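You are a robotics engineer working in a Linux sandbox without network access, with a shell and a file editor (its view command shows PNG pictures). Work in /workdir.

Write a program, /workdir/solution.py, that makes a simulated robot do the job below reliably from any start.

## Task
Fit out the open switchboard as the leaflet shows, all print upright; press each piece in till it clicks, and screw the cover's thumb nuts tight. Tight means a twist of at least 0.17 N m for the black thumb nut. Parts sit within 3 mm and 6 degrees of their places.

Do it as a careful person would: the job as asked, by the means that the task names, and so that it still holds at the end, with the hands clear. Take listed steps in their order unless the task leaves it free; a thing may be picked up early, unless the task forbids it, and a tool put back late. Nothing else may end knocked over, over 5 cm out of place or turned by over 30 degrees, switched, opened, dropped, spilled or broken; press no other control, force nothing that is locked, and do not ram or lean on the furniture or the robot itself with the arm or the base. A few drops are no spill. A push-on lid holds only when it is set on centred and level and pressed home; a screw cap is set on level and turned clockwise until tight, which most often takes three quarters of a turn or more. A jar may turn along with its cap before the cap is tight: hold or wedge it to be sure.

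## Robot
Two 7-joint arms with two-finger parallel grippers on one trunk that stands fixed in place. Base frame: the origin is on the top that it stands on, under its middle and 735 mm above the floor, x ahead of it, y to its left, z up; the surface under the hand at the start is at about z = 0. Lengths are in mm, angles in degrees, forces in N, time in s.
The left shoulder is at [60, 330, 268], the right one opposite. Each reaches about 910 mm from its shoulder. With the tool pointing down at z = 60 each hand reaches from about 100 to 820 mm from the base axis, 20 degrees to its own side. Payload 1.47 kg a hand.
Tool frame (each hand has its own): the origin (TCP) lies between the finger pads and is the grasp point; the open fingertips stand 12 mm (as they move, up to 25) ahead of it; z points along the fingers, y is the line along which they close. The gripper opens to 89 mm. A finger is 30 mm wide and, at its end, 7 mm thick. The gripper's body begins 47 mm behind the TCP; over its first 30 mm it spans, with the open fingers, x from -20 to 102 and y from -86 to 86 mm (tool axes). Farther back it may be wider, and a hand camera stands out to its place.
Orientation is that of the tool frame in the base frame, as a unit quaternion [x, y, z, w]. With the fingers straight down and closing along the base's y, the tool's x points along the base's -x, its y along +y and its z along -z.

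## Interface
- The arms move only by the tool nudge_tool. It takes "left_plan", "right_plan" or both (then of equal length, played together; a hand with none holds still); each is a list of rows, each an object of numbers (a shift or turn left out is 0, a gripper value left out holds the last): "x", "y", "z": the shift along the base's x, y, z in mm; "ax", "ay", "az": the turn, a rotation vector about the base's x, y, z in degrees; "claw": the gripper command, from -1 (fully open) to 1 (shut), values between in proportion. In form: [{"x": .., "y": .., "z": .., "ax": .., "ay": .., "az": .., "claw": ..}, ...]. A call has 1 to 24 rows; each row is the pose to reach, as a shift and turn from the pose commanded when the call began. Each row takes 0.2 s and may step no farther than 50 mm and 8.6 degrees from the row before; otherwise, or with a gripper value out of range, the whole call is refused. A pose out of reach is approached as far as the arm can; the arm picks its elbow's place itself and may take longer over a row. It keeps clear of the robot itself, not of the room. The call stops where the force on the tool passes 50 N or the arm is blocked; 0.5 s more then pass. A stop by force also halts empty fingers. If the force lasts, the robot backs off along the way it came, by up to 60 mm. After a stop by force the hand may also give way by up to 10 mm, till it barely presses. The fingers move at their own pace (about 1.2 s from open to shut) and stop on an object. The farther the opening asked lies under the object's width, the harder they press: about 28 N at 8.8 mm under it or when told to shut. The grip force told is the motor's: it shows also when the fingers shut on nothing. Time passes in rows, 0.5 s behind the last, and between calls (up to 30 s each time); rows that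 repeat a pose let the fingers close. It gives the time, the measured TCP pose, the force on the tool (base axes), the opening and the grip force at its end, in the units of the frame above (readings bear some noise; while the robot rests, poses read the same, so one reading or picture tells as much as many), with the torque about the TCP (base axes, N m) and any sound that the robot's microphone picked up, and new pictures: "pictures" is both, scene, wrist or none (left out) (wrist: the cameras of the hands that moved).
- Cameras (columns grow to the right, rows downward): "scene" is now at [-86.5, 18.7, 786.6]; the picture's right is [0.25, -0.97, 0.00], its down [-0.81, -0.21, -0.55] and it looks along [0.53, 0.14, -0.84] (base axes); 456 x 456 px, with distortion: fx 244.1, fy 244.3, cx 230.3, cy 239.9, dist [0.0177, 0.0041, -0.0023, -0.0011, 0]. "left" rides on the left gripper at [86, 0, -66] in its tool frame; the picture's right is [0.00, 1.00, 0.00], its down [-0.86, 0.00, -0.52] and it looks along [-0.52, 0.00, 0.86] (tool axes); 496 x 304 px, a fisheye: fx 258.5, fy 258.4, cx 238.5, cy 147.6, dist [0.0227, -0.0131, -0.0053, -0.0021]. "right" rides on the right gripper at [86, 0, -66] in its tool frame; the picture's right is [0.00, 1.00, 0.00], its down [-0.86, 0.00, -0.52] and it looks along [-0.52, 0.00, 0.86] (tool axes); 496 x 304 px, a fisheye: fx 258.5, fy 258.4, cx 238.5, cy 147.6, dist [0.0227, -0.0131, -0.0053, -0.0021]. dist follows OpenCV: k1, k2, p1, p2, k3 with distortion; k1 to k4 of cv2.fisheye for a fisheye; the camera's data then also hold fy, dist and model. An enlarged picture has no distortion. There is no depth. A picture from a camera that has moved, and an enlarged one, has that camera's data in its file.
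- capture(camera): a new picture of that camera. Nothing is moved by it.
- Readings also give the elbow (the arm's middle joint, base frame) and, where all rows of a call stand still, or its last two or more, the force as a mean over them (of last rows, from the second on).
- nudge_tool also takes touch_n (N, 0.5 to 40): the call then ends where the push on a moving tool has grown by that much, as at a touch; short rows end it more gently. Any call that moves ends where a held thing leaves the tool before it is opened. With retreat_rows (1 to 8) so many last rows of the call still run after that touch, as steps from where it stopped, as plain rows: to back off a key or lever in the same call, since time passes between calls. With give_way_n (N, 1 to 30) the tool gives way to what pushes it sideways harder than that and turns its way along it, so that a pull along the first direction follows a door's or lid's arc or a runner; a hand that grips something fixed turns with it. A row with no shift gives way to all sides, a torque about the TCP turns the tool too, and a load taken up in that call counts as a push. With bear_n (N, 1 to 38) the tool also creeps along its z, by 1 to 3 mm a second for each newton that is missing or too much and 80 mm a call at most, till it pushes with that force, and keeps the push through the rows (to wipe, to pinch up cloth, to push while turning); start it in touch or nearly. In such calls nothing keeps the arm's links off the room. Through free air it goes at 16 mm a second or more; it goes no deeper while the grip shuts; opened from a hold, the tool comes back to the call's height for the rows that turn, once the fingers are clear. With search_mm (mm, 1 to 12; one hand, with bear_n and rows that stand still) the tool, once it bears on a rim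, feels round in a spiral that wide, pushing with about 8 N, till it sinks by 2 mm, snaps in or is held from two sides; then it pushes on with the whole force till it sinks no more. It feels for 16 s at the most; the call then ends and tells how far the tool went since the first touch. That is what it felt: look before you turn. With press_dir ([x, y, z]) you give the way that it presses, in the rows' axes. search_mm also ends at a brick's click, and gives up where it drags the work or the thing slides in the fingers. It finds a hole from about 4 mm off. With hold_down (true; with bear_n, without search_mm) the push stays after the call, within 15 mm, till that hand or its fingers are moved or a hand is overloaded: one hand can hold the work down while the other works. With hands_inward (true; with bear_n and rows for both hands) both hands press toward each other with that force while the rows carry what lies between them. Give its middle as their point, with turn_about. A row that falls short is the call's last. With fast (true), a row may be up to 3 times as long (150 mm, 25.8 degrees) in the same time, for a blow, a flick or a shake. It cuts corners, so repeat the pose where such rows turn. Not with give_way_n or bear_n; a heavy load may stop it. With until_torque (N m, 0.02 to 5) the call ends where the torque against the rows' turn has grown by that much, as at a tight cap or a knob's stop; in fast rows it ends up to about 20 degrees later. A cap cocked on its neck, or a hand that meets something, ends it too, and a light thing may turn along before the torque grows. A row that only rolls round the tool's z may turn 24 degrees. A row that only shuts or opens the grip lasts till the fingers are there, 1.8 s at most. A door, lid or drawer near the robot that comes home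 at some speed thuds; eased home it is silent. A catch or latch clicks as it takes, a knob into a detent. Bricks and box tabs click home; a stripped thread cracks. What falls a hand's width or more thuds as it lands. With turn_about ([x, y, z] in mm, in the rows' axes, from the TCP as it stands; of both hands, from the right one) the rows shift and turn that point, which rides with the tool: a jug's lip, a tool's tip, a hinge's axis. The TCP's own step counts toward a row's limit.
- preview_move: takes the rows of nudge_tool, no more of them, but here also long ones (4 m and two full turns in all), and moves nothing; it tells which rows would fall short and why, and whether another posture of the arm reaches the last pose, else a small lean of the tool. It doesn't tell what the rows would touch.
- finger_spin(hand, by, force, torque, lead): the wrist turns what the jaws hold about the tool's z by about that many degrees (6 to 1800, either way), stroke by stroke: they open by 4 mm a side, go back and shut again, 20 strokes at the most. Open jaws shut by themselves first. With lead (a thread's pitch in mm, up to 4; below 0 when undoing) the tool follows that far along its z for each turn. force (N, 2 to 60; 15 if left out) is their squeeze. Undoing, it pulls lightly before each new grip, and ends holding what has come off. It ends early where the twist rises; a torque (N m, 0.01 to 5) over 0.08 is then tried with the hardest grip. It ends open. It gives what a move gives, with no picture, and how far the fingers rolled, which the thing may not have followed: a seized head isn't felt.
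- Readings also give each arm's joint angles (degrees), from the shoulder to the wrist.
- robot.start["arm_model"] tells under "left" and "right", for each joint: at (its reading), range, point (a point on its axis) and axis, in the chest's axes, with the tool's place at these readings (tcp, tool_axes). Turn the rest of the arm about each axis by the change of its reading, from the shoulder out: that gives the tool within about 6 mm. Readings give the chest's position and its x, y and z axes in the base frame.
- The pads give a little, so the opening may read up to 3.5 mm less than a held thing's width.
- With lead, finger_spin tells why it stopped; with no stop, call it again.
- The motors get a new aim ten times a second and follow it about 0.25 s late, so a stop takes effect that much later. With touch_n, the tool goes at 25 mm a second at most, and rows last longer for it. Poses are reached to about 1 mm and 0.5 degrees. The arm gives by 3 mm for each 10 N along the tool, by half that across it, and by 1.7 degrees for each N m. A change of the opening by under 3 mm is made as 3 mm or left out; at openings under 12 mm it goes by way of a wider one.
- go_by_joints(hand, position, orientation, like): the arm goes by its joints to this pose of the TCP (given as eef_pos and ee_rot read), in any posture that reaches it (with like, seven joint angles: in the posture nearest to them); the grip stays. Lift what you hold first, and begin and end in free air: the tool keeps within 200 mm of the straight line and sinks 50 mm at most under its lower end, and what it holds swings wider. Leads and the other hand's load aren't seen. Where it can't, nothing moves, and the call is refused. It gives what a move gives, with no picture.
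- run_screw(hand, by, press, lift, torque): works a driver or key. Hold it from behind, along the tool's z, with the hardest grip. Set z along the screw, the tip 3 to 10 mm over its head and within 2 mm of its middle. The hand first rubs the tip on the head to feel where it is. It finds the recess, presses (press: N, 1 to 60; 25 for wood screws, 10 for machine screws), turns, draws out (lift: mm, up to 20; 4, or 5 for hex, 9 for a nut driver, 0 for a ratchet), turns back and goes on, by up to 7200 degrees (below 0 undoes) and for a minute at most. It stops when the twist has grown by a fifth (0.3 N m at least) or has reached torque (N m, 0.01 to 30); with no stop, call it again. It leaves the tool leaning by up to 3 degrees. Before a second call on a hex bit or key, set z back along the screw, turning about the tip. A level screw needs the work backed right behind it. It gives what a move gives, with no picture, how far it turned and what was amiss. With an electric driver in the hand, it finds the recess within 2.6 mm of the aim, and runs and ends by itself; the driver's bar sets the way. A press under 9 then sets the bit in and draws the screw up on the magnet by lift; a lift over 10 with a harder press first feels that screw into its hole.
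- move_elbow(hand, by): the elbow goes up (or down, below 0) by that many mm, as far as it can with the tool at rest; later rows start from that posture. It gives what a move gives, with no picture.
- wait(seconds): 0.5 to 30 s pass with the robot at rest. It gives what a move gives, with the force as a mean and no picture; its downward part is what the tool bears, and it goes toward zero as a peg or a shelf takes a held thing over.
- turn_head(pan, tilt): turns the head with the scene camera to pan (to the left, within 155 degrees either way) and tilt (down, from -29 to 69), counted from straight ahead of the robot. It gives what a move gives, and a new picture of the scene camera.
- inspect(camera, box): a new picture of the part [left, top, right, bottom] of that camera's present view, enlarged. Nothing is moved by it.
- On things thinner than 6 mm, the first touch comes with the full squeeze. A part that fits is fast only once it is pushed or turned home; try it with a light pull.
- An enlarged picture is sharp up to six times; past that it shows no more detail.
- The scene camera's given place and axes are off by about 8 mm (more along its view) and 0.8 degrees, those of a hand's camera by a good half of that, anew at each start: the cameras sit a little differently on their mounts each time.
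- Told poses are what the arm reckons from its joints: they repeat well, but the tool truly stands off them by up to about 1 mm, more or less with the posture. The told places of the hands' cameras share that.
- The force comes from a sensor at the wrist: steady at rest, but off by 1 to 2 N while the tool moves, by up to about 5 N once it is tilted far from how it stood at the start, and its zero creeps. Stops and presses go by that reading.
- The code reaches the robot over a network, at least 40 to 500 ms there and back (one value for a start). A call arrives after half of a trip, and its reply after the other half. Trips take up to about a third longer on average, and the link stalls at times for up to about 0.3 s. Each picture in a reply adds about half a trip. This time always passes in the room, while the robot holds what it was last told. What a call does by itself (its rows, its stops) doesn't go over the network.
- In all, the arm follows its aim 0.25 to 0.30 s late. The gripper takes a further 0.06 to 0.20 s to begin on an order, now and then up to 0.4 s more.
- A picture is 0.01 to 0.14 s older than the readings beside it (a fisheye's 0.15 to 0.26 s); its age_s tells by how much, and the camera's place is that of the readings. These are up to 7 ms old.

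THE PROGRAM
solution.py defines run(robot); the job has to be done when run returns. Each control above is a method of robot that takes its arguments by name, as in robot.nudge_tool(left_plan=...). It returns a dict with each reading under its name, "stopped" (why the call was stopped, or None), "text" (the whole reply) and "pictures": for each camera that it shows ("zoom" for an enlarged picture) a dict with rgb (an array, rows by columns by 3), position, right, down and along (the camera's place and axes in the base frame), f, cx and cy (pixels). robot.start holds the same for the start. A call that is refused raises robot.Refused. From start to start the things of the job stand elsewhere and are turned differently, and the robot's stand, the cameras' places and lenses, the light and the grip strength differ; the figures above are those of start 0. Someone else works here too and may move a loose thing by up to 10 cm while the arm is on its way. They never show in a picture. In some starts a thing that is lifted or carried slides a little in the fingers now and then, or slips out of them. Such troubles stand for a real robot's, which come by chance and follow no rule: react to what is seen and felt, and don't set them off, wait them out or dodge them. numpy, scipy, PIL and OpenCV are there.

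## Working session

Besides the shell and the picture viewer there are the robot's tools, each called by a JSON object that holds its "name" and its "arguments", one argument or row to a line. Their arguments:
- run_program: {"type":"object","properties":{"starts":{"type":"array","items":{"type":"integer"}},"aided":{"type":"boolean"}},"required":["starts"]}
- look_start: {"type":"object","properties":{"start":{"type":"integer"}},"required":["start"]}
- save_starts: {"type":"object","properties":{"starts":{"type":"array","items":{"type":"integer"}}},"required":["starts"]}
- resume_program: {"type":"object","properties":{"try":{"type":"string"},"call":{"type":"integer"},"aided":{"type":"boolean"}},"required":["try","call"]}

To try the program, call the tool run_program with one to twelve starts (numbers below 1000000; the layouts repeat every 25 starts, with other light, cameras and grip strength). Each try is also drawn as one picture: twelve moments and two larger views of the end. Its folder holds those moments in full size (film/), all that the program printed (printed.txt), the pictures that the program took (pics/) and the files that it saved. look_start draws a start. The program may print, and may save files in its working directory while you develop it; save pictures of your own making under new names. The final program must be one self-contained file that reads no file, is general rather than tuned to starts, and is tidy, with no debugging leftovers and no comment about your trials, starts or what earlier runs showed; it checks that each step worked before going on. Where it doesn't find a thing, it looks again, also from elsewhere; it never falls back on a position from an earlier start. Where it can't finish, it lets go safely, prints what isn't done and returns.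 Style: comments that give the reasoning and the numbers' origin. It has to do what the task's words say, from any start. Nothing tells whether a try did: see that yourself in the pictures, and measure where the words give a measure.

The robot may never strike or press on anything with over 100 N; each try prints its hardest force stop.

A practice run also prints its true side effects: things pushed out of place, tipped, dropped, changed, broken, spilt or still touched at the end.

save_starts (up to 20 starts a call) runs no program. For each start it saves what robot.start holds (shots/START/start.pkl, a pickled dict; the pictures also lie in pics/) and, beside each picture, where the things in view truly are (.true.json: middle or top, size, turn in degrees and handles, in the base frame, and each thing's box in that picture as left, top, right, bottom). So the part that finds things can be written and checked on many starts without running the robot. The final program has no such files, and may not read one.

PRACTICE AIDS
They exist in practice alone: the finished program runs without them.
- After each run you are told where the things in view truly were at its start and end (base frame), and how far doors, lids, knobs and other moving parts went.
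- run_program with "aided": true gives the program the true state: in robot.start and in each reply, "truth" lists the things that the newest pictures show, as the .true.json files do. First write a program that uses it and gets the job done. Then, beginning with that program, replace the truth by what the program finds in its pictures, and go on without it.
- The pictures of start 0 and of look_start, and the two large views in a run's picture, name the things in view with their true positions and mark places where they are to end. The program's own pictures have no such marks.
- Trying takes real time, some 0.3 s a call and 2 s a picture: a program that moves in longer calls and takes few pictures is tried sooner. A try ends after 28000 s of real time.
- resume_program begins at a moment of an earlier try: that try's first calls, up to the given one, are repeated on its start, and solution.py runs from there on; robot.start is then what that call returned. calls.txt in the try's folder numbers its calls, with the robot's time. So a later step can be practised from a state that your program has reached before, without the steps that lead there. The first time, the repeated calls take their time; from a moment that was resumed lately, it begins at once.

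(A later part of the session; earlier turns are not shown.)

```bash
cd /workdir && cat src/4_finding.py src/5_arms.py
```

```text
# ---------------------------------------------------------------------------------------------
# Finding the switchboard, and the cameras' errors with it.
# ---------------------------------------------------------------------------------------------
BENCH_MIDDLE, BENCH_RADIUS = (480, 300), 540  # all of the bench that the arms can reach


def box_by_rail(view):
    """The box's two possible poses if this view shows its khaki rail (254 x 35) whole."""
    khaki = cv2.morphologyEx(view.colours[..., KHAKI], cv2.MORPH_OPEN, np.ones((5, 5))) > 128
    for outline in cv2.findContours(khaki.astype(np.uint8), cv2.RETR_EXTERNAL, cv2.CHAIN_APPROX_NONE)[0]:
        eye, rays = view.pose[:3, 3], view.rays(outline[:, 0])
        spots = eye + rays * (RAIL_TOP - eye[2]) / rays[:, 2:]
        middle, sides, yaw = cv2.minAreaRect(spots[:, :2].astype(np.float32))
        if abs(max(sides) - 254) < 20 and abs(min(sides) - 35) < 8:
            return [frame([*middle, 0], Z * (yaw + 90 * (sides[0] < sides[1]) + turn)) for turn in (0, 180)]
    return []


def calibrate(views):
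    """Gives the box's pose, or None, and corrects the places of the cameras that saw it.  The
    box stands flat and its size is known, so views from all round leave one way for a camera to
    sit.  The first round uses only views that show the whole rail, the later ones all."""
    box, spots = None, BOX.edges[0][::25]
    for reaches in ((7, 5, 4, 3, 2, 1.5), (5, 3, 2, 1.5), (2.5, 1.5)):
        sightings = []
        for view in views:
            starts = [box] if view.camera.calibrated and box is not None else box_by_rail(view)
            fits = [fit([view], BOX, start, loose=(8, 8, 8, .7, .7, 2), reaches=reaches) for start in starts]
            pose, share = max(fits, key=lambda f: f[1], default=(np.eye(4), 0))
            inside = view.sees(put(pose, spots), [])
            if share > .5 and inside.mean() > .4:
                sightings.append((view, pose, spots[inside], view.project(put(pose, spots[inside]))[0]))
        if len(sightings) < 2:
            return None
        cameras = list({view.camera for view, *_ in sightings})

        def misses(x):
            for camera, error in zip(cameras, x[3:].reshape(-1, 6)):
                camera.error, camera.calibrated = frame(error[:3], error[3:]), True
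            pose = frame([*x[:2], 0], Z * x[2])
            return np.concatenate(
                [(view.project(put(pose, local))[0] - pixels).ravel() for view, _, local, pixels in sightings]
                + [x[3:] / np.tile([5, 5, 5, .5, .5, .5], len(cameras))])  # the errors' stated size

        box = sightings[0][1]
        guess = np.r_[box[:2, 3], turn_between(np.eye(4), box)[2], np.zeros(6 * len(cameras))]
        best = least_squares(misses, guess, loss="soft_l1").x
        spread = np.median(abs(misses(best)))
        box = frame([*best[:2], 0], Z * best[2])
    return box if spread < 1.5 else None  # pixels


# ---------------------------------------------------------------------------------------------
# Finding the loose pieces.
# ---------------------------------------------------------------------------------------------
ON_TOP = 5, 5, .01, .01, .01, 5  # how loose the pose of a thing is that stands flat
# Kinds with the same body, which only a lever's colour tells apart.
LOOKALIKES = ({"main switch", "leakage switch"}, {"green breaker", "blue breaker", "yellow breaker"})


class Piece:
    def __init__(self, kind, pose, lead=0.):
        self.kind, self.solid, self.pose = kind, SHAPES[kind], pose
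        self.lead = lead  # by how much this kind and way round fit better than any other
        self.examined = False  # whether it has been looked at from its ends for that

    def become(self, other):
        vars(self).update(vars(other))

    @property
    def centre(self):
        return put(self.pose, self.solid.centre)

    @property
    def body(self):
        return self.solid, self.pose


def usual_ups(kind):
    """The piece's own axes that point up when it has been laid out or set down."""
    if kind in ("cover", "nut"):
        return [Z]
    return [Z, Y if kind.endswith(("bar", "plate")) else X] + [-X] * kind.endswith(("switch", "breaker"))


def all_ups(kind):
    """After a fall it may lie on any face, or lean round any of its axes.  The nut is round, and
    the cover is too large to tip far."""
    axes, step = ([Y], 15) if kind == "nut" else (AXES, 5 if kind == "cover" else 15)
    ups = {tuple(put(frame(turn=axis * angle), np.roll(axis, 1)).round(6))
           for axis in axes for angle in range(0, 360, step)}
    return [up for up in sorted(ups) if kind != "cover" or up[2] > .93]


def twins(kind, pose):
    """The kinds and poses that fill nearly the same room as this one, and differ from it."""
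    yield kind, pose
    if kind.endswith(("switch", "breaker", "cover")):
        half_turn = frame(turn=Z * 180)
    elif kind.endswith(("bar", "cartridge", "blank")):  # these look much the same either way up
        middle = Z * 8.1 if kind.endswith("bar") else SHAPES[kind].centre  # of the coloured body
        half_turn = turned(np.eye(4), middle, Y * 180)
    else:
        return
    yield kind, pose @ half_turn
    for other in next((sorted(group - {kind}) for group in LOOKALIKES if kind in group), []):
        yield other, pose
        yield other, pose @ half_turn


def settle(views, solid, pose, others):
    """A fit that keeps the piece's tilt, unless a free one is clearly better: it may lean.  One
    view alone doesn't tell that."""
    flat = fit(views, solid, pose, others, ON_TOP, reaches=(4, 2.5, 1.5))
    if len(views) == 1 or not .3 < flat[1] < .7:
        return flat
    free = fit(views, solid, flat[0], others, (4, 4, 3, 6, 6, 4), reaches=(5, 4, 2.5, 1.5))
    return free if free[1] > flat[1] + .08 else flat


def identify(views, kind, pose, others):
    """The piece among the twins whose colours and edges fit best, and its share of edges."""
    options = []
    for other, twin in twins(kind, pose):
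        twin, edges = fit(views, SHAPES[other], twin, others, ON_TOP, reaches=(2.5, 1.5))
        marks = 0  # levers, labels and windows count by their pixels: from afar they are blurred
        for view in views:
            due, met = colour_votes([view], SHAPES[other], twin, others)
            marks += np.delete(met - due / 2, [SHAPES[other].paint[0], METAL]).sum() / view.project(twin[:3, 3:].T)[1][0] ** 2
        options.append((edges + marks / 1000, other, twin, edges))  # ten pixels weigh as much as 1 % of the edges
    options.sort(key=lambda option: -option[0])
    merit, kind, pose, edges = options[0]
    return Piece(kind, pose, merit - options[1][0] if options[1:] else 1), edges


def colour_share(views, solid, pose, others):
    """How much of what should be in sight has its colour; little in sight counts against it."""
    due, met = (votes[:METAL].sum() for votes in colour_votes(views, solid, pose, others))
    return met / (due + 50)


def gap(a, pose_a, b, pose_b):
    """The least that two solids can be apart, by the balls around them."""
    return norm(put(pose_a, a.centre) - put(pose_b, b.centre)) - a.radius - b.radius


def overlap(a, pose_a, b, pose_b):
    """Whether two solids reach into one another by more than a fit may be off."""
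    if gap(a, pose_a, b, pose_b) > 0:
        return False
    for first, second, between in ((a, b, inv(pose_a) @ pose_b), (b, a, inv(pose_b) @ pose_a)):
        under_skin = second.faces[0][::5] - 1.5 * second.faces[1][::5]
        if (first.distance(put(between, under_skin)) < 0).mean() > .1:
            return True
    return False


def blocked(solid, pose, things):
    return any(overlap(solid, pose, *thing) for thing in things)


def confirm(views, kind, pose, others):
    """The piece at this pose, and how well that is borne out: its share of edges, in the main."""
    piece, edges = identify(views, kind, pose, others)
    # The edge of some other thing can pass for a piece in one view, but hardly in two.
    sightings = sum(view.sees(put(pose, piece.solid.skin[::11]), others).mean() > .4 for view in views)
    return piece, (edges - .2 * (sightings < 2)) * (colour_share(views, *piece.body, others) > .55)


def find(slices, wanted, known, grades):
    """Looks for the wanted kinds (one entry a piece), resting as usual among the known (solid,
    pose) things, and gives the pieces that it finds.  The clearest are taken first, grade by
    grade, as they explain away false matches and tell what they hide of the others."""
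    views, wanted, found, tops = slices.views, list(wanted), [], slices.tops(known)
    # Whatever covers a disc of 90 mm is no small piece: the floor, a leaflet, a tray.
    large = slices.grown(~slices.grown(slices.bare | slices.grown(tops > 0, 30), 45), 45)
    large |= slices.grown(large & (slices.cut(0, RUST) > .9), 22)  # the tray's wall is much like the plate
    levels = (0, (tops < 3.5) & ~large), (4, (tops > 2) & (tops < 12))  # the top, the box's floor
    rough = [(score, kind, pose) for kind in dict.fromkeys(wanted) for up in usual_ups(kind)
             for level in levels[:1 if SHAPES[kind].paint[0] == WHITE else 2]
             for score, pose in slices.search(SHAPES[kind], up, *level)]
    for grade in grades:
        doubtful = []
        for _, kind, pose in sorted(rough, key=lambda hit: -hit[0]):
            solid = SHAPES[kind]
            near = [thing for thing in known + [piece.body for piece in found] if gap(solid, pose, *thing) < 60]
            if kind not in wanted or blocked(solid, pose, near) or colour_share(views, solid, pose, near) < .5:
                continue
            pose, edges = settle(views, solid, pose, near)
            if edges < .3:
                continue
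            piece, edges = confirm(views, kind, pose, near)
            if edges > grade and piece.kind in wanted:
                wanted.remove(piece.kind)
                found.append(piece)
            else:
                doubtful.append((edges, piece.kind, piece.pose))
        rough = doubtful
    return found


def find_fallen(slices, kind, known):
    """A slow search for a piece that may lean, or lie on other things: gives the best match, or
    None, and how well it is borne out."""
    views, solid, tops, rough = slices.views, SHAPES[kind], slices.tops(known), []
    for height in range(0, 80, 8):
        borne = slices.grown(tops > height - 5, solid.radius)
        for up in all_ups(kind):
            free = tops < height + put(standing(solid, up), solid.centre)[2] + 2
            rough += slices.search(solid, up, height, borne & free)
    rough.sort(key=lambda hit: -hit[0])
    poses = (pose for _, pose in rough
             if not blocked(solid, pose, known) and colour_share(views, solid, pose, known) > .5)
    fits = [fit(views, solid, pose, known, (6, 6, 6, 10, 10, 10), reaches=(7, 5, 4, 2.5, 1.5))
            for pose in itertools.islice(poses, 60)]
    fits = sorted((option for option in fits if lowest(solid, option[0]) > -3 and not blocked(solid, option[0], known)),
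                  key=lambda option: -option[1])
    matches = (confirm(views, kind, pose, known) for pose, _ in fits[:10])
    return max((match for match in matches if match[0].kind == kind), key=lambda match: match[1], default=(None, 0))
# ---------------------------------------------------------------------------------------------
# The arms.
# ---------------------------------------------------------------------------------------------
WIDEST = 89  # the gripper's opening
CAMERA_AT, CAMERA_LEAN = np.array([86, 0, -66]), 31  # in the tool frame, looking back across it
# Postures to wait in (the first six joints).  The left arm's second one turns its shoulder's
# housing away from the pieces at its foot, with the hand held high.
PARKS = {"left": [(-20, -12, 0, 105, 0, 85), (30, -12, 0, 68, 0, 115)], "right": [(0, -38, 0, 130, 0, 85)]}
MIDDLE = 370, 20, 230  # open ground that both arms reach
ROOM = 8  # between balls, which are a little larger than the parts


def chain_of_balls(radius, *corners):
    middles = np.vstack([np.linspace(a, b, int(norm(b - a) / 45) + 2) for a, b in zip(corners, corners[1:])])
    return np.c_[middles, np.full(len(middles), radius)]


def apart(first, second):
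    """The room between two sets of balls."""
    return (cdist(first[:, :3], second[:, :3]) - first[:, 3:] - second[:, 3]).min()


HAND_BALLS = np.array([(0, 0, -125, 45), (0, -35, -70, 45), (0, 35, -70, 45), (0, -25, -5, 35), (0, 25, -5, 35),
                       (-30, 0, -100, 30), (50, 0, -80, 25), (88, 0, -80, 28)], float)
HEAD_POLE = np.vstack([chain_of_balls(60, 30 * Z, 90 * Z), chain_of_balls(35, 100 * Z, 750 * Z - 150 * X)])


class Trouble(Exception):
    """A step didn't work.  The hands are cleared and it is tried afresh."""


class Refusal(Trouble):
    """The robot has refused a call, and nothing has moved."""


def pointing_down(at, yaw):
    """The tool pose with the fingers down and the camera looking towards this yaw."""
    return frame(at, Z * yaw) @ frame(turn=Y * 180)


def backed(pose, by):
    return pose @ frame(-Z * by)


def viewpoint(eye, target, yaw):
    """The tool pose that puts its camera at eye, with target 8 degrees above the picture's
    middle, since the fingers hide the lower part."""
    sight = unit(np.subtract(target, eye))
    lean = unit(np.cross(-Z, sight)) * np.degrees(np.arccos(-sight[2]))
    return frame(eye, lean) @ pointing_down((0, 0, 0), yaw) @ frame(turn=Y * (CAMERA_LEAN - 8)) @ frame(-CAMERA_AT)


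class Arm:
    def __init__(self, rig, side):
        self.rig, self.side, self.camera = rig, side, Camera()
        self.piece = self.hold = self.taken = None  # what it carries, how, and the tool's pose on it at first
        self.reaching = False  # whether the hand is in among things, and must first back out
        start = rig.robot.start
        model, chest = start["arm_model"][side], from_axes(start["chest position"], *start["chest axes"])
        self.points, self.axes = put(chest, model["point"]), unit(model["axis"] @ chest[:3, :3].T)
        self.at, self.tool = np.array(model["at"]), chest @ from_axes(model["tcp"], *model["tool_axes"])
        self.column = chain_of_balls(60, self.points[0] * [1, 1, 0], self.points[0])
        self.lens = start["pictures"][side]

    def reading(self, name):
        return np.array(self.rig.last[f"{self.side}_{name}"], float)

    @property
    def pose(self):
        return frame(self.reading("eef_pos"), Rotation.from_quat(self.reading("ee_rot")).as_rotvec(degrees=True))

    @property
    def angles(self):
        return self.reading("joint angles")

    @property
    def other(self):
        return self.rig.right if self.side == "left" else self.rig.left

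    @property
    def body(self):
        return gripper(round(float(self.reading("opening")))), self.pose

    @property
    def load(self):
        return self.piece.solid, self.pose @ inv(self.hold.pose)

    def chain(self, angles):
        """The tool's pose at these joint angles, and a point on each joint's axis and that axis."""
        turns = Rotation.from_rotvec(self.axes * (angles - self.at)[:, None], degrees=True).as_matrix()
        pose, link, points, axes = np.eye(4), np.eye(4), [], []
        for point, axis, turn in zip(self.points, self.axes, turns):
            points.append(put(pose, point))
            axes.append(pose[:3, :3] @ axis)
            link[:3, :3], link[:3, 3] = turn, point - turn @ point
            pose = pose @ link
        return pose @ self.tool, np.array(points), np.array(axes)

    def posture(self, goal):
        """Joint angles for this pose with the elbow straight above the arm's line, or None.
        Left to itself the elbow wanders, till the shoulder's housing meets a leaflet."""
        x, y, _ = put(goal, -Z * 247) - self.points[0]  # 247 is from the wrist to the TCP
        angles = np.array([np.degrees(np.arctan2(y, x)) * self.axes[0, 2], 0, 0, 100, 0, 80, 0.])
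        weights = np.repeat([1 / 400, 1], 3)
        for _ in range(25):
            pose, points, axes = self.chain(angles)
            turn = turn_between(pose, goal)
            if abs(turn @ pose[:3, 2]) > 30:
                angles[6] += turn @ axes[6]
                continue
            miss = np.r_[goal[:3, 3] - pose[:3, 3], np.radians(turn)] * weights
            if norm(miss) < 1e-3:
                break
            moves = (np.c_[np.cross(axes, pose[:3, 3] - points), axes] * weights).T * [1, 1, 0, 1, 1, 1, 1]
            step = np.degrees(moves.T @ np.linalg.solve(moves @ moves.T + 1e-3 * np.eye(6), miss))
            angles += step * min(1, 30 / abs(step).max())
        else:
            return None
        angles = (angles + 180) % 360 - 180
        # The first two limits keep the shoulder off the leaflets behind the bench; the others
        # stay clear of the joints' ends and of a stretched elbow or wrist.
        low, high = np.array([[-70, -55, -1, 33, -120, 12, -170], [125, 110, 1, 168, 120, 165, 170]])
        return angles if ((angles > low) & (angles < high)).all() else None

    def balls(self, angles):
        """The arm as balls (x, y, z, radius), its hand last.  The joints' housings stand out
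        sideways, and the two arms are mirror images."""
        pose, (_, shoulder, upper, elbow, _, wrist, flange), axes = self.chain(angles)
        axes = -self.axes[0, 2] * axes
        forearm = wrist + 215 * axes[4]
        return np.vstack([
            self.column,
            chain_of_balls(53, shoulder, shoulder - 72 * axes[1], (shoulder + 3 * upper) / 4, elbow,
                           elbow + 100 * axes[3], forearm + 100 * axes[3], forearm, (forearm + wrist) / 2),
            chain_of_balls(45, (forearm + wrist) / 2, wrist + 70 * axes[5], wrist, put(pose, -Z * 265), flange),
            np.c_[put(pose, HAND_BALLS[:, :3]), HAND_BALLS[:, 3]]])

    def way(self, start, end):
        """The balls of the arm on a way by the joints, without those of its start."""
        return np.vstack([self.balls(angles) for angles in np.linspace(start, end, 8)[1:]])

    def parked(self):
        return [np.vstack([HEAD_POLE, self.balls(np.r_[park, 0])]) for park in PARKS[self.side]]

    def reaches(self, *goals, room=ROOM):
        """Whether the arm has postures for these poses that are clear of the robot's fixed parts
        and of the other arm in one of its parks."""
        balls = []
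        for goal in goals:
            angles = self.posture(goal)
            if angles is None:
                return False
            balls.append(self.balls(angles))
            if apart(balls[-1][-len(HAND_BALLS):], self.column) < room:
                return False
        return any(apart(np.vstack(balls), parked) > room for parked in self.other.parked)

    def travel(self, goal, meeting=False):
        """A long way, by the joints; between two poses above the pieces it never dips.  The
        robot doesn't keep the hands apart by itself, so the other arm is parked if it is in the
        way, and where that isn't enough this one goes by the open middle of the bench."""
        angles, other = self.posture(goal), self.other
        if angles is None:
            raise Trouble(f"the {self.side} hand can't reach {goal[:3, 3].round()}")
        middle = np.r_[self.posture(pointing_down(MIDDLE, 180))[:6], (self.angles[6] + angles[6]) / 2]
        parks, options = [np.r_[park, other.angles[6]] for park in PARKS[other.side]], []
        for stops in ([angles], [middle, angles]):
            # Each leg may be preceded by a move of the other arm.
            for waits in itertools.product([None] + parks * (not meeting), repeat=len(stops)):
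                mine, theirs, room, moves = self.angles, other.angles, 50, []
                for wait, stop in zip(waits, stops):
                    if wait is not None:
                        room = min(room, apart(other.way(theirs, wait), self.balls(mine)))
                        moves.append((other, theirs := wait))
                    room = min(room, apart(self.way(mine, stop), np.vstack([HEAD_POLE, other.balls(theirs)])))
                    moves.append((self, mine := stop))
                options.append((room - 8 * len(moves), room, moves))
            if meeting or max(option[1] for option in options) > 25:
                break
        _, room, moves = max(options, key=lambda option: option[0])
        if room < (-35 if meeting else 0):
            raise Trouble(f"the {self.side} arm has no clear way to {goal[:3, 3].round()}")
        for arm, stop in moves:
            arm.swing(stop, goal if stop is angles else arm.chain(stop)[0])

    def swing(self, angles, goal):
        try:
            self.rig.call("go_by_joints", hand=self.side, position=goal[:3, 3].tolist(), like=angles.tolist(),
                          orientation=Rotation.from_matrix(goal[:3, :3]).as_quat().tolist())
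        except Refusal:
            # A wide swing strays too far from the straight line; two halves don't.
            if abs(angles - self.angles).max() < 25:
                raise
            half = (angles + self.angles) / 2
            self.swing(half, self.chain(half)[0])
            self.swing(angles, goal)
        self.check_arrival(goal)

    def glide(self, *goals, pace=40, opening=None, **options):
        """Straight lines through the goals, with rows of at most pace mm; gives the reply."""
        here = start = self.pose
        rows = []
        for goal in goals:
            ends = [np.r_[pose[:3, 3] - start[:3, 3], turn_between(start, pose)] for pose in (here, goal)]
            step = ends[1] - ends[0]
            count = int(max(norm(step[:3]) / pace, norm(step[3:]) / 8)) + 1
            rows += [dict(zip(("x", "y", "z", "ax", "ay", "az"), row.tolist()))
                     for row in np.linspace(*ends, count + 1)[1:]]
            here = goal
        if opening is not None:
            rows[0]["claw"] = claw(opening)
        return self.rig.call("nudge_tool", **{f"{self.side}_plan": rows}, **options)

    def move(self, *goals, **options):
        """A glide through free air.  After a press the commanded pose may stand some millimetres
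        off the true one, and so does the end of the next move; a second one mends that."""
        if not self.glide(*goals, **options)["stopped"] and norm((self.pose - goals[-1])[:3, 3]) > 3:
            self.glide(goals[-1], **options)
        self.check_arrival(goals[-1])

    def check_arrival(self, goal):
        if norm(self.pose[:3, 3] - goal[:3, 3]) > 5:
            raise Trouble(f"the {self.side} hand stopped short: {self.rig.last['stopped']}")

    def has_lost_piece(self):
        """The pads give, so a held thing reads up to 3.5 mm under its width."""
        return self.piece and (self.reading("opening") < max(self.hold.width - 4, 1) or self.reading("grasp_force") < 5)

    def stand(self, rows=1, opening=None, **options):
        """Rows that stay in place, to work the fingers or to press."""
        row = {"z": 0.} if opening is None else {"claw": claw(opening)}
        return self.rig.call("nudge_tool", **{f"{self.side}_plan": [row] * rows}, **options)

    def look(self, target=None, half=110):
        """An enlarged view round the target.  The lens is near enough to an ideal fisheye
        (a pixel for each 1/f radian) to aim with."""
        middle = np.array([238, 110.])
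        if target is not None:
            x, y, z = put(inv(self.pose @ frame(CAMERA_AT, -Y * CAMERA_LEAN)), target)
            middle = [self.lens["cx"], self.lens["cy"]] \
                + self.lens["f"] * np.arctan2(np.hypot(x, y), z) * unit(np.array([y, -x]))
        left, top = np.clip(middle - half, 0, np.array(self.lens["rgb"].shape[1::-1]) - 2 * half).astype(int).tolist()
        reply = self.rig.robot.inspect(camera=self.side, box=[left, top, left + 2 * half, top + 2 * half])
        return View(reply["pictures"]["zoom"], self.camera, [arm.body for arm in self.rig.arms])


def claw(opening):
    return float(np.clip(1 - 2 * opening / WIDEST, -1, 1))


class Rig:
    """The robot with its last readings."""

    def __init__(self, robot):
        self.robot, self.last = robot, robot.start
        self.arms = self.left, self.right = Arm(self, "left"), Arm(self, "right")
        self.clicks = 0
        self.doubts = []  # places where things may no longer be as they were seen

    def call(self, name, **arguments):
        try:
            self.last = getattr(self.robot, name)(**arguments)
        except self.robot.Refused as refusal:
            raise Refusal(str(refusal)) from None
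        self.clicks += "snap" in (self.last.get("heard") or "")
        for arm in self.arms:
            if arm.has_lost_piece():
                kind, (_, pose) = arm.piece.kind, arm.load
                self.doubts.append(put(pose, arm.piece.solid.centre))
                arm.piece, arm.reaching = None, True
                raise Trouble(f"the {kind} has left the fingers")
        return self.last
```

```bash
cd /workdir && cat src/6_holds.py src/7_bench.py
```

```text
# ---------------------------------------------------------------------------------------------
# Ways to hold a piece.
# ---------------------------------------------------------------------------------------------
CARRYING = 100  # the height of a load's underside: the tallest pieces stand 80 high
# pose is the tool's in the piece's frame; turn is the symmetry that makes it a fitting hold;
# roll is by how much the hand leans towards one finger as it comes in.
Hold = collections.namedtuple("Hold", "pose width merit turn roll", defaults=[None, 0])

# The holds to fit a piece with, all from above and closing along y, the best first: width,
# place of the pads' middle and height of the fingertips.  The tips stay just above whatever is
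# beside the piece in its seat.  The 30 mm pads are wider than a slot, so on narrow pieces they
# stand out on the side where the rail is still empty.
FITTING = {
    "bar": [(11, x, 0, 8) for x in (0, -10, 10)],
    "plate": [(10, 0, 0, 10)] + [(4, x, 0, 27.5) for x in (0, -10, 10)],
    "switch": [(44.8, 1, 0, 45.5)],
    "base": [(45, 1, 0, 45.5)],
    "cartridge": [(38.8, 8, 0, 36)],
    "breaker": [(44.8, 8.5, 0, 45.5)],
    "cover": [(8, -62, -60, 4), (8, 62, 60, 4)],
    "nut": [(25, 0, 0, 8), (25, 0, 0, 10.5)],
    "blank": [(44.8, 8.5, 0, 11.5)],
}


def symmetries(kind):
    """The turns that leave a piece as it was."""
    if kind == "nut":
        return [frame(turn=Z * yaw) for yaw in range(0, 180, 15)]
    if kind.endswith(("switch", "breaker", "cover")):
        return [np.eye(4)]
    axes = [0 * Z, Z] + [X, Y] * (kind == "entry plate")
    return [turned(np.eye(4), SHAPES[kind].centre, axis * 180) for axis in axes]


@functools.cache
def fitting_holds(kind):
    """The fitting holds for each way round that the piece is as good."""
    return [Hold(turn @ pointing_down((x, y, tip + fingertip(width)), yaw), width, .8 if rank else 1, turn)
            for rank, (width, x, y, tip) in enumerate(FITTING[kind.split()[-1]])
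            for turn in symmetries(kind) for yaw in (0, 180)]


def approach(piece, hold):
    """The tool's pose for taking this hold.  After a roll the pads turn the piece as they close."""
    return piece.pose @ turned(hold.pose, put(hold.pose, Z * (fingertip(hold.width) - 4)), hold.pose[:3, 0] * hold.roll)


def upmost(pose):
    """The piece's own axis that points most nearly up."""
    axis = abs(pose[2, :3]).argmax()
    return tuple(AXES[axis] * np.sign(pose[2, axis]))


@functools.cache
def carrying_holds(kind, up):
    """Holds on a piece that rests with this axis up, the best first: the pads on two opposite
    faces, near the middle, and never on a lever.  Leaning ones add reach, and rolled ones get
    at a piece beside a wall."""
    solid, up = SHAPES[kind], np.array(up)
    local, normals, paint, area = solid.faces
    floor, height = (solid.skin @ up).min(), np.ptp(solid.skin @ up)
    tips = sorted({max(2., round(height - depth)) for depth in (7, 14, 28, 50)})
    yaws = range(0, 360, 45 if kind == "nut" else 90)
    holds = []
    for yaw, lean, offset, tip in itertools.product(yaws, (0, -22, 22, -42, 42), range(-24, 25, 8), tips):
        closing = put(frame(turn=up * yaw), np.roll(up, 1))
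        side = np.cross(closing, -up)
        corner = 15 * abs(np.sin(np.radians(lean)))  # a leaning pad's corner is lower than its middle
        at = solid.centre + offset * side + (floor + tip + corner - solid.centre @ up) * up
        pose = from_axes(at, side, closing, -up) @ frame(turn=Y * lean)
        x, y, z = put(inv(pose), local).T
        between = (abs(x) < 15) & (z < 0) & (z > -39)
        if not between.any():
            continue
        low, high = y[between].min(), y[between].max()
        pads = [between & (abs(y - end) < .6) & (abs(normals @ closing) > .9) for end in (low, high)]
        grip = min(area[pad].sum() for pad in pads)
        on_lever = ~np.isin(paint[pads[0] | pads[1]], (solid.paint[0], METAL))
        if grip < 45 or high - low > WIDEST - 8 or on_lever.mean() > .3:
            continue
        first, second = (np.average(local[pad], 0, area[pad]) for pad in pads)
        width = round(high - low, 1)
        pose = backed(pose @ frame(Y * (low + high) / 2), fingertip(width))
        if norm(np.cross(second - first, closing)) < 4 and clearance(pose, width + 3, solid.skin) > 1:
            askew = abs(((first + second) / 2 - solid.centre) @ side)
            merit = min(grip / 300, 1) - askew / 25 - abs(offset) / 100 - abs(lean) / 60
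            rolls = (0, -12, 12, -24, 24) if width < 50 and tip == tips[-1] and not lean else (0,)
            holds += [Hold(pose, width, merit - abs(roll) / 40, roll=roll) for roll in rolls]
    if kind == "nut" and up[2] < 1:  # it leaves room for a second hand only if held by 4 mm of its collar
        tip, sides = (4 * Z, (X, Y, -X, -Y)) if up[2] else (-11 * Z - 6 * up, (Z, -Z))
        holds += [Hold(backed(from_axes(tip, side, np.cross(side, up), -up), fingertip(12)), 12, 0) for side in sides]
    return sorted(holds, key=lambda hold: -hold.merit)


def clearance(tool, opening, points):
    """How near the hand comes to the points on its way in along z; 20 at the most."""
    hand, points = gripper(round(min(opening, WIDEST)), 100), put(inv(tool), points)
    points = points[((points > hand.low - 20) & (points < hand.high + 20)).all(1)]
    return hand.distance(points).min(initial=20)


def hands_apart(give, take):
    """The room between two hands on one piece, as the one comes and the other goes."""
    return min(clearance(moving.pose, moving.width + 12, put(still.pose, gripper(round(still.width)).skin))
               for moving, still in ((give, take), (take, give)))


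def meetings(solid, give, take):
    """Poses of the piece for a handover between the arms: the hands lean alike from either
    side, well in from the bench's edge and just above anything on it."""
    across, down = unit(take.pose[:3, 2] - give.pose[:3, 2]), take.pose[:3, 2] + give.pose[:3, 2]
    parts = [(solid, np.eye(4))] + [(gripper(round(hold.width)), hold.pose) for hold in (give, take)]
    for down in [unit(down)] if norm(down) > .1 else [take.pose[:3, 0], -take.pose[:3, 0]]:
        level = inv(from_axes(take.pose[:3, 3], np.cross(across, down), -across, -down))
        height = CARRYING - min(lowest(part, level @ pose) for part, pose in parts)
        for (x, y), yaw in itertools.product(((360, 110), (400, 70), (450, 100)), (0, -20, 20)):
            yield frame((x, y, height), Z * yaw) @ level
# ---------------------------------------------------------------------------------------------
# What is where on the bench.
# ---------------------------------------------------------------------------------------------
def on_rail(slot, z=5.5):
    """The rail has 14 slots of 18 mm, numbered from the left as in the leaflet."""
    return 18 * (slot - 7.5), 0, z


# The leaflet's steps 2 to 9: each piece and its seat in the box's frame.
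STEPS = [("blue bar", (-85, 64.4, 25.3)), ("green bar", (85, 64.4, 25.3)),
         ("entry plate", (0, 91, 17.5)),
         ("main switch", on_rail(1.5)), ("leakage switch", on_rail(3.5)), ("surge base", on_rail(5.5)),
         ("cartridge", (-44.75, 0, 27.5)), ("cartridge", (-27.25, 0, 27.5)),
         *((f"{colour} breaker", on_rail(slot))
           for slot, colour in enumerate(("green", "green", "blue", "yellow", "blue", "yellow"), 7)),
         ("cover", (0, 0, BOX_TOP)),
         *(("nut", (*stud, BOX_TOP + 3)) for stud in STUDS),
         ("blank", on_rail(13, BOX_TOP - 5)), ("blank", on_rail(14, BOX_TOP - 5))]

# Views that cover the bench at least twice over, from differing sides: eye, target and yaw, in
# a frame along the bench, which runs at 45 degrees past the left shoulder.
ALONG_BENCH = frame(turn=Z * 45)
SURVEY = {
    "left": [((830, -50, 420), (930, -110), -45), ((800, -250, 420), (920, -260), -90),
             ((830, -80, 440), (640, -100), -110), ((760, -230, 450), (760, -230), -190),
             ((640, 30, 440), (620, -120), -200), ((620, -100, 450), (620, -100), 135),
             ((560, -260, 450), (560, -230), 135), ((370, -270, 450), (350, -220), 135),
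             ((400, -110, 450), (380, -30), 135)],
    "right": [((180, -290, 440), (200, -220), 0), ((190, -130, 440), (230, -10), 0),
              ((370, -160, 400), (620, -100), 30), ((450, -250, 430), (620, -100), -30)],
}
SURE = .2  # the lead that settles a piece's kind and way round; half as much does from near


@functools.cache
def board(*steps):
    """The box with these pieces in their seats."""
    return Solid(BOX.blocks + [(block[0], *(block[1:7] + np.repeat(at, 2)), *block[7:])
                               for kind, at in steps for block in SHAPES[kind].blocks], step=4)


class Bench:
    def __init__(self, rig):
        self.rig, self.box, self.fitted, self.loose = rig, None, [], []
        self.slices = self.top = self.rough = self.strange = None

    @property
    def known(self):
        return [(board(*self.fitted), self.box)] + [piece.body for piece in self.loose]

    def things(self, near, *but):
        """The known (solid, pose) things that may be in the way of a hand at this point."""
        things = self.known[:1] + [piece.body for piece in self.loose if piece not in but]
        return [(solid, pose) for solid, pose in things
                if norm((put(pose, solid.centre) - near)[:2]) < solid.radius + 170]

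    def points(self, near, *but):
        return np.vstack([np.zeros((0, 3))] + [put(pose, solid.skin) for solid, pose in self.things(near, *but)])

    def seat(self, kind):
        """The pose of the next empty seat for this kind."""
        return self.box @ frame(next(step[1] for step in STEPS if step[0] == kind and step not in self.fitted))

    def in_the_way(self, kind):
        """The loose pieces that lie where the next piece of this kind, or the hand on it, comes down."""
        seat, solid = self.seat(kind), SHAPES[kind]
        for piece in self.loose:
            points = put(inv(seat) @ piece.pose, piece.solid.skin)
            if ((points > solid.low) & (points < solid.high))[:, :2].all(1).any() or any(
                    clearance(inv(hold.turn) @ hold.pose, hold.width + 9, points) < 2 for hold in fitting_holds(kind)):
                yield piece

    def missing(self):
        known = self.loose + [arm.piece for arm in self.rig.arms if arm.piece]
        return list((collections.Counter(step[0] for step in STEPS if step not in self.fitted)
                     - collections.Counter(piece.kind for piece in known)).elements())

    def survey(self, count):
        """Looks over the whole bench; each time after the first from places 30 mm to one side."""
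        views, aside = [], put(frame(turn=Z * 120 * count), X * 30 * (count > 0))
        for arm in self.rig.arms:
            own = []
            for eye, target, yaw in SURVEY[arm.side]:
                poses = [viewpoint(put(ALONG_BENCH, eye) + shift, put(ALONG_BENCH, (*target, 0)), yaw)
                         for shift in (aside, 0)]
                arm.travel(poses[not arm.reaches(poses[0])])
                own.append(arm.look())
            if arm.camera.white is None:
                arm.camera.balance(own)
            views += own
        if self.box is None:
            self.find_box(views)
        self.check(views)
        self.rig.doubts = self.search(Slices(views, BENCH_MIDDLE, BENCH_RADIUS), (.65, .55, .45))
        self.map_out(views)

    def find_box(self, views):
        """Nearer views of the box are added till both cameras are calibrated on it."""
        box = calibrate(views)
        if box is None:
            raise Trouble("the switchboard isn't in sight")
        views = list(views)
        for arm in reversed(self.rig.arms):
            poses = itertools.islice(self.viewpoints(arm, box[:3, 3], 330, 20), 3)
            views += self.look_from([(arm, pose) for pose in poses], box[:3, 3], 130)
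        self.box = calibrate(views)
        if self.box is None or not all(arm.camera.calibrated for arm in self.rig.arms):
            self.box = None
            raise Trouble("the views of the switchboard don't agree")

    def viewpoints(self, arm, target, distance, lean, bearings=(180, 300, 60, 240, 0, 120)):
        """Poses in reach that look down at the target from these sides, leaning more if need be."""
        for lean, bearing in itertools.product((lean, lean + 20), bearings):
            eye = put(frame(target, Z * bearing) @ frame(turn=Y * lean), Z * distance)
            for yaw in (180, 120, 240):
                pose = viewpoint(eye, target, bearing + yaw)
                if arm.reaches(pose, room=40) and (self.strange is None or clearance(pose, WIDEST, self.strange) > 5):
                    yield pose
                    break

    def look_from(self, poses, target, half):
        views = []
        for arm, pose in poses:
            arm.travel(pose)
            views.append(arm.look(target, half))
        return views

    def look_around(self, place):
        """Brings the map up to date round a place where something fell or was moved."""
        target, poses = np.r_[place[:2], 20], []
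        for bearing in range(np.random.default_rng(int(self.rig.last["time_s"])).integers(72), 360, 72):
            sides = bearing, bearing + 24, bearing - 24
            poses += itertools.islice(((arm, pose) for arm in self.rig.arms
                                       for pose in self.viewpoints(arm, target, 380, 20, sides)), 1)
        views = self.look_from(sorted(poses, key=lambda pair: pair[0].side), target, 115)
        self.rig.doubts = [doubt for doubt in self.rig.doubts if norm((doubt - place)[:2]) > 60]
        count = len(self.rig.doubts)
        if views:
            self.check(views)
            self.search(Slices(views, target, 260), (.65, .55))
        self.rig.doubts = [doubt for k, doubt in enumerate(self.rig.doubts)
                           if self.missing() and (k < count or norm((doubt - place)[:2]) > 60)]

    def check(self, views, target=None):
        """Fits the loose pieces to new views.  One that isn't there any more has to be sought."""
        for piece in list(self.loose):
            others, spots = self.things(piece.centre, piece), put(piece.pose, piece.solid.skin[::11])
            if piece is not target and max((view.sees(spots, others).mean() for view in views), default=0) < .75:
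                continue  # too little of it is in sight
            pose, edges = settle(views, *piece.body, others)
            colours = colour_share(views, piece.solid, pose, others)
            if edges > .5 and colours > .65:
                piece.pose = pose
            elif piece is target or edges < .35 or colours < .5:
                self.loose.remove(piece)
                self.rig.doubts.append(piece.centre)

    def search(self, slices, grades):
        """Adds the missing pieces that these views show, and gives the places of near misses.
        The cover comes first: it is large, and its parts look like other white pieces."""
        hunches = []
        for first in (True, False):
            self.loose += find(slices, [kind for kind in self.missing() if (kind == "cover") == first], self.known, grades)
            for kind in [kind for kind in self.missing() if (kind == "cover") == first]:
                piece, edges = find_fallen(slices, kind, self.known)
                if edges > .55:
                    self.loose.append(piece)
                elif piece:
                    hunches.append(piece.centre)
        return hunches

    def map_out(self, views):
        """Whatever is large and neither bare top nor known may be a leaflet, which leans back by
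        half its height.  So such parts get points that rise at that slope from their border."""
        self.slices = slices = Slices(views, BENCH_MIDDLE, BENCH_RADIUS)
        taken = slices.grown(slices.tops(self.known) > 0, 20)
        self.top = slices.bare | taken
        # A low wooden rack has the top's own colour, and shows only by its edges.
        edges = np.max([slices.line_cuts(height).max(0) for height in (6, 12, 18)], 0) > .75
        self.rough = cv2.blur(np.float32(edges & ~taken), (45, 45))
        large = slices.grown(~slices.grown(self.top, 40), 40)
        depth = cv2.distanceTransform(np.uint8(large), cv2.DIST_L2, 5)[::3, ::3] * slices.CELL
        rows, columns = np.nonzero((depth > 0) & (depth < 130))
        self.strange = np.c_[slices.corner + 3 * slices.CELL * np.c_[columns, rows], 20 + 2 * depth[rows, columns]]

    def make_sure(self, piece):
        """Windows and screws show only from the piece's own ends, so it is looked at from there."""
        ends = [piece.pose[:2, axis] * side for axis in (2, 1) for side in (1, -1) if abs(piece.pose[2, axis]) < .7]
        views = []
        for x, y in ends:
            if views and piece.lead > SURE / 2:
                break
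            bearing = np.degrees(np.arctan2(y, x))
            poses = ((arm, pose) for arm in reversed(self.rig.arms)
                     for pose in self.viewpoints(arm, piece.centre, 380, 35, (bearing, bearing - 35, bearing + 35)))
            views += self.look_from(itertools.islice(poses, 1), piece.centre, 50)
            seen, edges = identify(views, piece.kind, piece.pose, self.things(piece.centre, piece))
            if edges > .45:
                piece.become(seen)
        piece.examined = True
```

```bash
cd /workdir && cat src/8_planner.py
```

```text
# ---------------------------------------------------------------------------------------------
# Choosing how to get a piece into the left hand.
# ---------------------------------------------------------------------------------------------
Grasp = collections.namedtuple("Grasp", "score arm piece hold opening")
Drag = collections.namedtuple("Drag", "arm piece tool shift")


def hover(tool):
    """The pose, back along the tool's z, where the fingertips are above everything."""
    return backed(tool, max((CARRYING + 10 - put(tool, Z * 24)[2]) / max(-tool[2, 2], .5), 70))


def raised(solid, pose):
    """The shift that lifts a thing to where it is carried."""
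    return frame(Z * max(CARRYING - lowest(solid, pose), 25 * (lowest(solid, pose) < CARRYING - 10)))


def best_of(grasps):
    return max(filter(None, grasps), key=lambda grasp: grasp.score, default=None)


class Planner:
    def __init__(self, bench):
        self.bench, self.rig = bench, bench.rig
        self.failed = []  # tool poses that didn't work out

    def rate(self, arm, piece, hold, points):
        """The grasp with this hold, or None if the arm can't reach it or the hand has no room."""
        tool = approach(piece, hold)
        if lowest(gripper(round(hold.width)), tool) < .5 or clearance(tool, hold.width, points) < 1 \
                or not arm.reaches(tool, hover(tool), raised(*piece.body) @ tool):
            return None
        # A wide opening forgives more; a narrow one fits between neighbours.
        play = [(gap / 2 - abs(hold.roll) / 15, hold.width + gap) for gap in (7, min(14, WIDEST - hold.width))]
        room, opening = max((min(clearance(tool, opening, points), side), opening) for side, opening in play)
        if room < 1:
            return None
        score = hold.merit + min(room, 5) / 5 - (clearance(tool, opening, self.bench.strange) < 3) \
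            - sum(norm(tool[:3, 3] - other[:3, 3]) < 12 and norm(turn_between(tool, other)) < 15
                  for other in self.failed)
        return Grasp(score, arm, piece, hold, opening)

    def best(self, arm, piece, holds, but, suits=lambda hold: True):
        """The best grasp among the holds that suit what is to follow, or None."""
        best, points = None, self.bench.points(piece.centre, piece, *but)
        for hold in holds:
            if best and best.score > hold.merit + .8:
                break  # the holds come best first, and room adds 1 at the most
            grasp = self.rate(arm, piece, hold, points)
            if grasp and (not best or grasp.score > best.score) and suits(hold):
                best = grasp
        return best

    def seats(self, kind, hold):
        """Whether the left arm can bring this hold to the next seat for that kind."""
        seat = self.bench.seat(kind)
        tool = seat @ inv(hold.turn) @ hold.pose
        return self.rig.left.reaches(tool, raised(SHAPES[kind], seat) @ tool)

    def route(self, kind, pose):
        """The piece's poses on its way from this one to above its seat.  A cover that has to turn
        stops half way, and to the front, so that its corners swing clear of the leaflet."""
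        first, last = (raised(SHAPES[kind], end) @ end for end in (pose, self.bench.seat(kind)))
        turn = turn_between(first, last)
        if kind != "cover" or norm(turn) < 30:
            return [last]
        return [frame((last - first)[:3, 3] / 2 - 50 * last[:3, 1]) @ turned(first, first[:3, 3], turn / 2), last]

    def brings(self, piece, hold):
        """Whether the left arm can seat the piece without turning a cover the long way round."""
        if piece.kind == "cover":
            postures = [self.rig.left.posture(pose @ hold.pose) for pose in [piece.pose] + self.route("cover", piece.pose)]
            if any(angles is None for angles in postures) or abs(np.diff(postures, axis=0)).max() > 150:
                return False
        return self.seats(piece.kind, hold)

    def handover(self, piece, give, least_room):
        """The left hand's hold and the piece's pose for taking it from the right one, or None."""
        left, right = self.rig.arms
        takes = [(hands_apart(give, take), take) for take in fitting_holds(piece.kind)
                 if take.pose[:3, 2] @ give.pose[:3, 2] < .5 and self.seats(piece.kind, take)]
        for room, take in sorted(takes, key=lambda option: -min(option[0], 6) / 6 - option[1].merit):
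            for pose in meetings(piece.solid, give, take) if room > least_room else ():
                if all(arm.reaches(pose @ hold.pose, backed(pose @ hold.pose, 90))
                       for arm, hold in ((left, take), (right, give))):
                    return take, pose
        return None

    def to_fit(self, piece, *but):
        """A grasp by the left hand to fit the piece with, else one by the right to hand it over."""
        left, right = self.rig.arms
        upright = [hold for hold in fitting_holds(piece.kind) if (piece.pose @ hold.pose)[2, 2] < -.7]
        if upright:
            return self.best(left, piece, upright, but, lambda hold: self.brings(piece, hold))
        return self.best(right, piece, carrying_holds(piece.kind, upmost(piece.pose)), but,
                         lambda hold: self.handover(piece, hold, 4))

    def to_carry(self, piece, *but):
        holds = carrying_holds(piece.kind, upmost(piece.pose)) if piece.kind != "cover" else []
        return best_of(self.best(arm, piece, holds, but) for arm in self.rig.arms)

    def to_drag(self, piece):
        """Shut fingertips on a piece's top can drag it to where it can be taken.  Its long way
        comes first, as it may tip over the other way."""
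        bench, solid = self.bench, piece.solid
        things, points = bench.things(piece.centre, piece), bench.points(piece.centre, piece)
        skin = put(piece.pose, solid.faces[0])
        top = skin[skin[:, 2] > skin[:, 2].max() - 1].mean(0) + Z * fingertip(2)
        ways = [unit(piece.pose[:3, axis] * [side, side, 0]) for axis in np.argsort(solid.low - solid.high)
                for side in (1, -1) if abs(piece.pose[2, axis]) < .7]
        for way in ways:
            ends = []
            for length in range(8, 60, 4):
                there = Piece(piece.kind, frame(way * length) @ piece.pose)
                if any(other.distance(put(inv(pose), skin + way * length + 2 * Z)).min() < 0 for other, pose in things) \
                        or not bench.top[bench.slices.cells(there.centre)]:
                    break
                if grasp := self.to_fit(there, piece) or self.to_carry(there, piece):
                    ends.append((grasp.score, length))
            if not ends:
                continue
            shift, bearing = way * max(ends)[1], np.degrees(np.arctan2(way[1], way[0]))
            for aside, yaw, arm in itertools.product((0, -5, 5), range(0, 360, 90), self.rig.arms):
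                tool = pointing_down(top + aside * np.cross(way, Z), bearing + yaw)
                if min(clearance(pose, 2, points) for pose in (tool, frame(shift) @ tool)) > 1.5 \
                        and arm.reaches(hover(tool), tool, frame(shift) @ tool):
                    return Drag(arm, piece, tool, shift)
        return None

    def next_move(self, pieces):
        """The way to one of these pieces: a grasp to fit it with, else one to move it to a better
        place, else one to clear a neighbour away, else a drag."""
        grasp = best_of(map(self.to_fit, pieces))
        if not grasp or grasp.score < .3:
            grasp = best_of([grasp, *map(self.to_carry, pieces)])
        if grasp:
            return grasp
        near = sorted(((gap(*piece.body, *other.body), piece, other) for piece in pieces for other in self.bench.loose
                       if other is not piece and gap(*piece.body, *other.body) < 50), key=lambda pair: pair[0])
        movable = [(piece, grasp) for _, piece, other in near if (grasp := self.to_carry(other))]
        for piece, grasp in movable:
            if self.to_fit(piece, grasp.piece) or self.to_carry(piece, grasp.piece):
                return grasp
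        for move in itertools.chain(map(self.to_drag, pieces), (grasp for _, grasp in movable)):
            if move:
                return move
        self.rig.doubts.append(pieces[0].centre)
        raise Trouble(f"there is no room to take the {pieces[0].kind}")

    def free_place(self, arm):
        """A pose on the open top where the arm can set its piece down, if possible one from
        where the piece can go on to its seat."""
        bench, slices, piece, hold = self.bench, self.bench.slices, arm.piece, arm.hold
        if piece.kind == "cover":
            return piece.pose  # no other place is as sure to be large enough
        room = cv2.distanceTransform(np.uint8(bench.top & (slices.tops(bench.known) == 0)), cv2.DIST_L2, 5) * slices.CELL
        rows, columns = 6 * np.array(np.nonzero(room[::6, ::6] > 28))
        spots = np.c_[slices.corner + slices.CELL * np.c_[columns, rows], np.zeros(len(rows))]
        # Both arms reach the ground straight ahead of the robot best.  Where the piece came
        # from it was in the way, or in a bad place.
        merit = np.minimum(room[rows, columns], 70) - 300 * bench.rough[rows, columns] \
            - norm(spots - (370, 80, 0), axis=1) / 5
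        for place in [piece.centre] + [tool[:3, 3] for tool in self.failed]:
            merit -= np.maximum(100 - norm((spots - place)[:, :2], axis=1), 0)
        rest, fallbacks = steadiest(piece, hold), []
        for rank in range(min(len(spots), 60)):
            if rank > 20 and fallbacks:
                break
            spot = spots[merit.argmax()]
            merit -= np.maximum(150 - 4 * norm(spots - spot, axis=1), 0)  # the next try is elsewhere
            points = bench.points(spot)
            for yaw in range(0, 360, 45):
                there = Piece(piece.kind, frame(spot, Z * yaw) @ rest)
                if room[slices.cells(put(there.pose, piece.solid.skin))].min() > 15 \
                        and (down := self.rate(arm, there, hold, points)):
                    again = down.score > hold.merit + .5 and self.to_fit(there)
                    if again and again.score > .6:
                        return there.pose
                    fallbacks.append(down._replace(score=down.score - rank / 50))
        if not fallbacks:
            raise Trouble(f"there is no place to set the {piece.kind} down")
        return best_of(fallbacks).piece.pose


def steadiest(piece, hold):
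    """The resting pose that is low and leaves the hand upright; never one on a lever.  Where the
    fingertips would touch first, it is raised by that much."""
    ups = [*AXES, -X, -Y] + [-Z] * (not piece.kind.endswith(("switch", "breaker")))
    rest = min((standing(piece.solid, up) for up in ups),
               key=lambda rest: (rest @ hold.pose)[2, 2] + put(rest, piece.solid.centre)[2] / 100)
    return frame(Z * max(1 - lowest(gripper(round(hold.width)), rest @ hold.pose), 0)) @ rest
```

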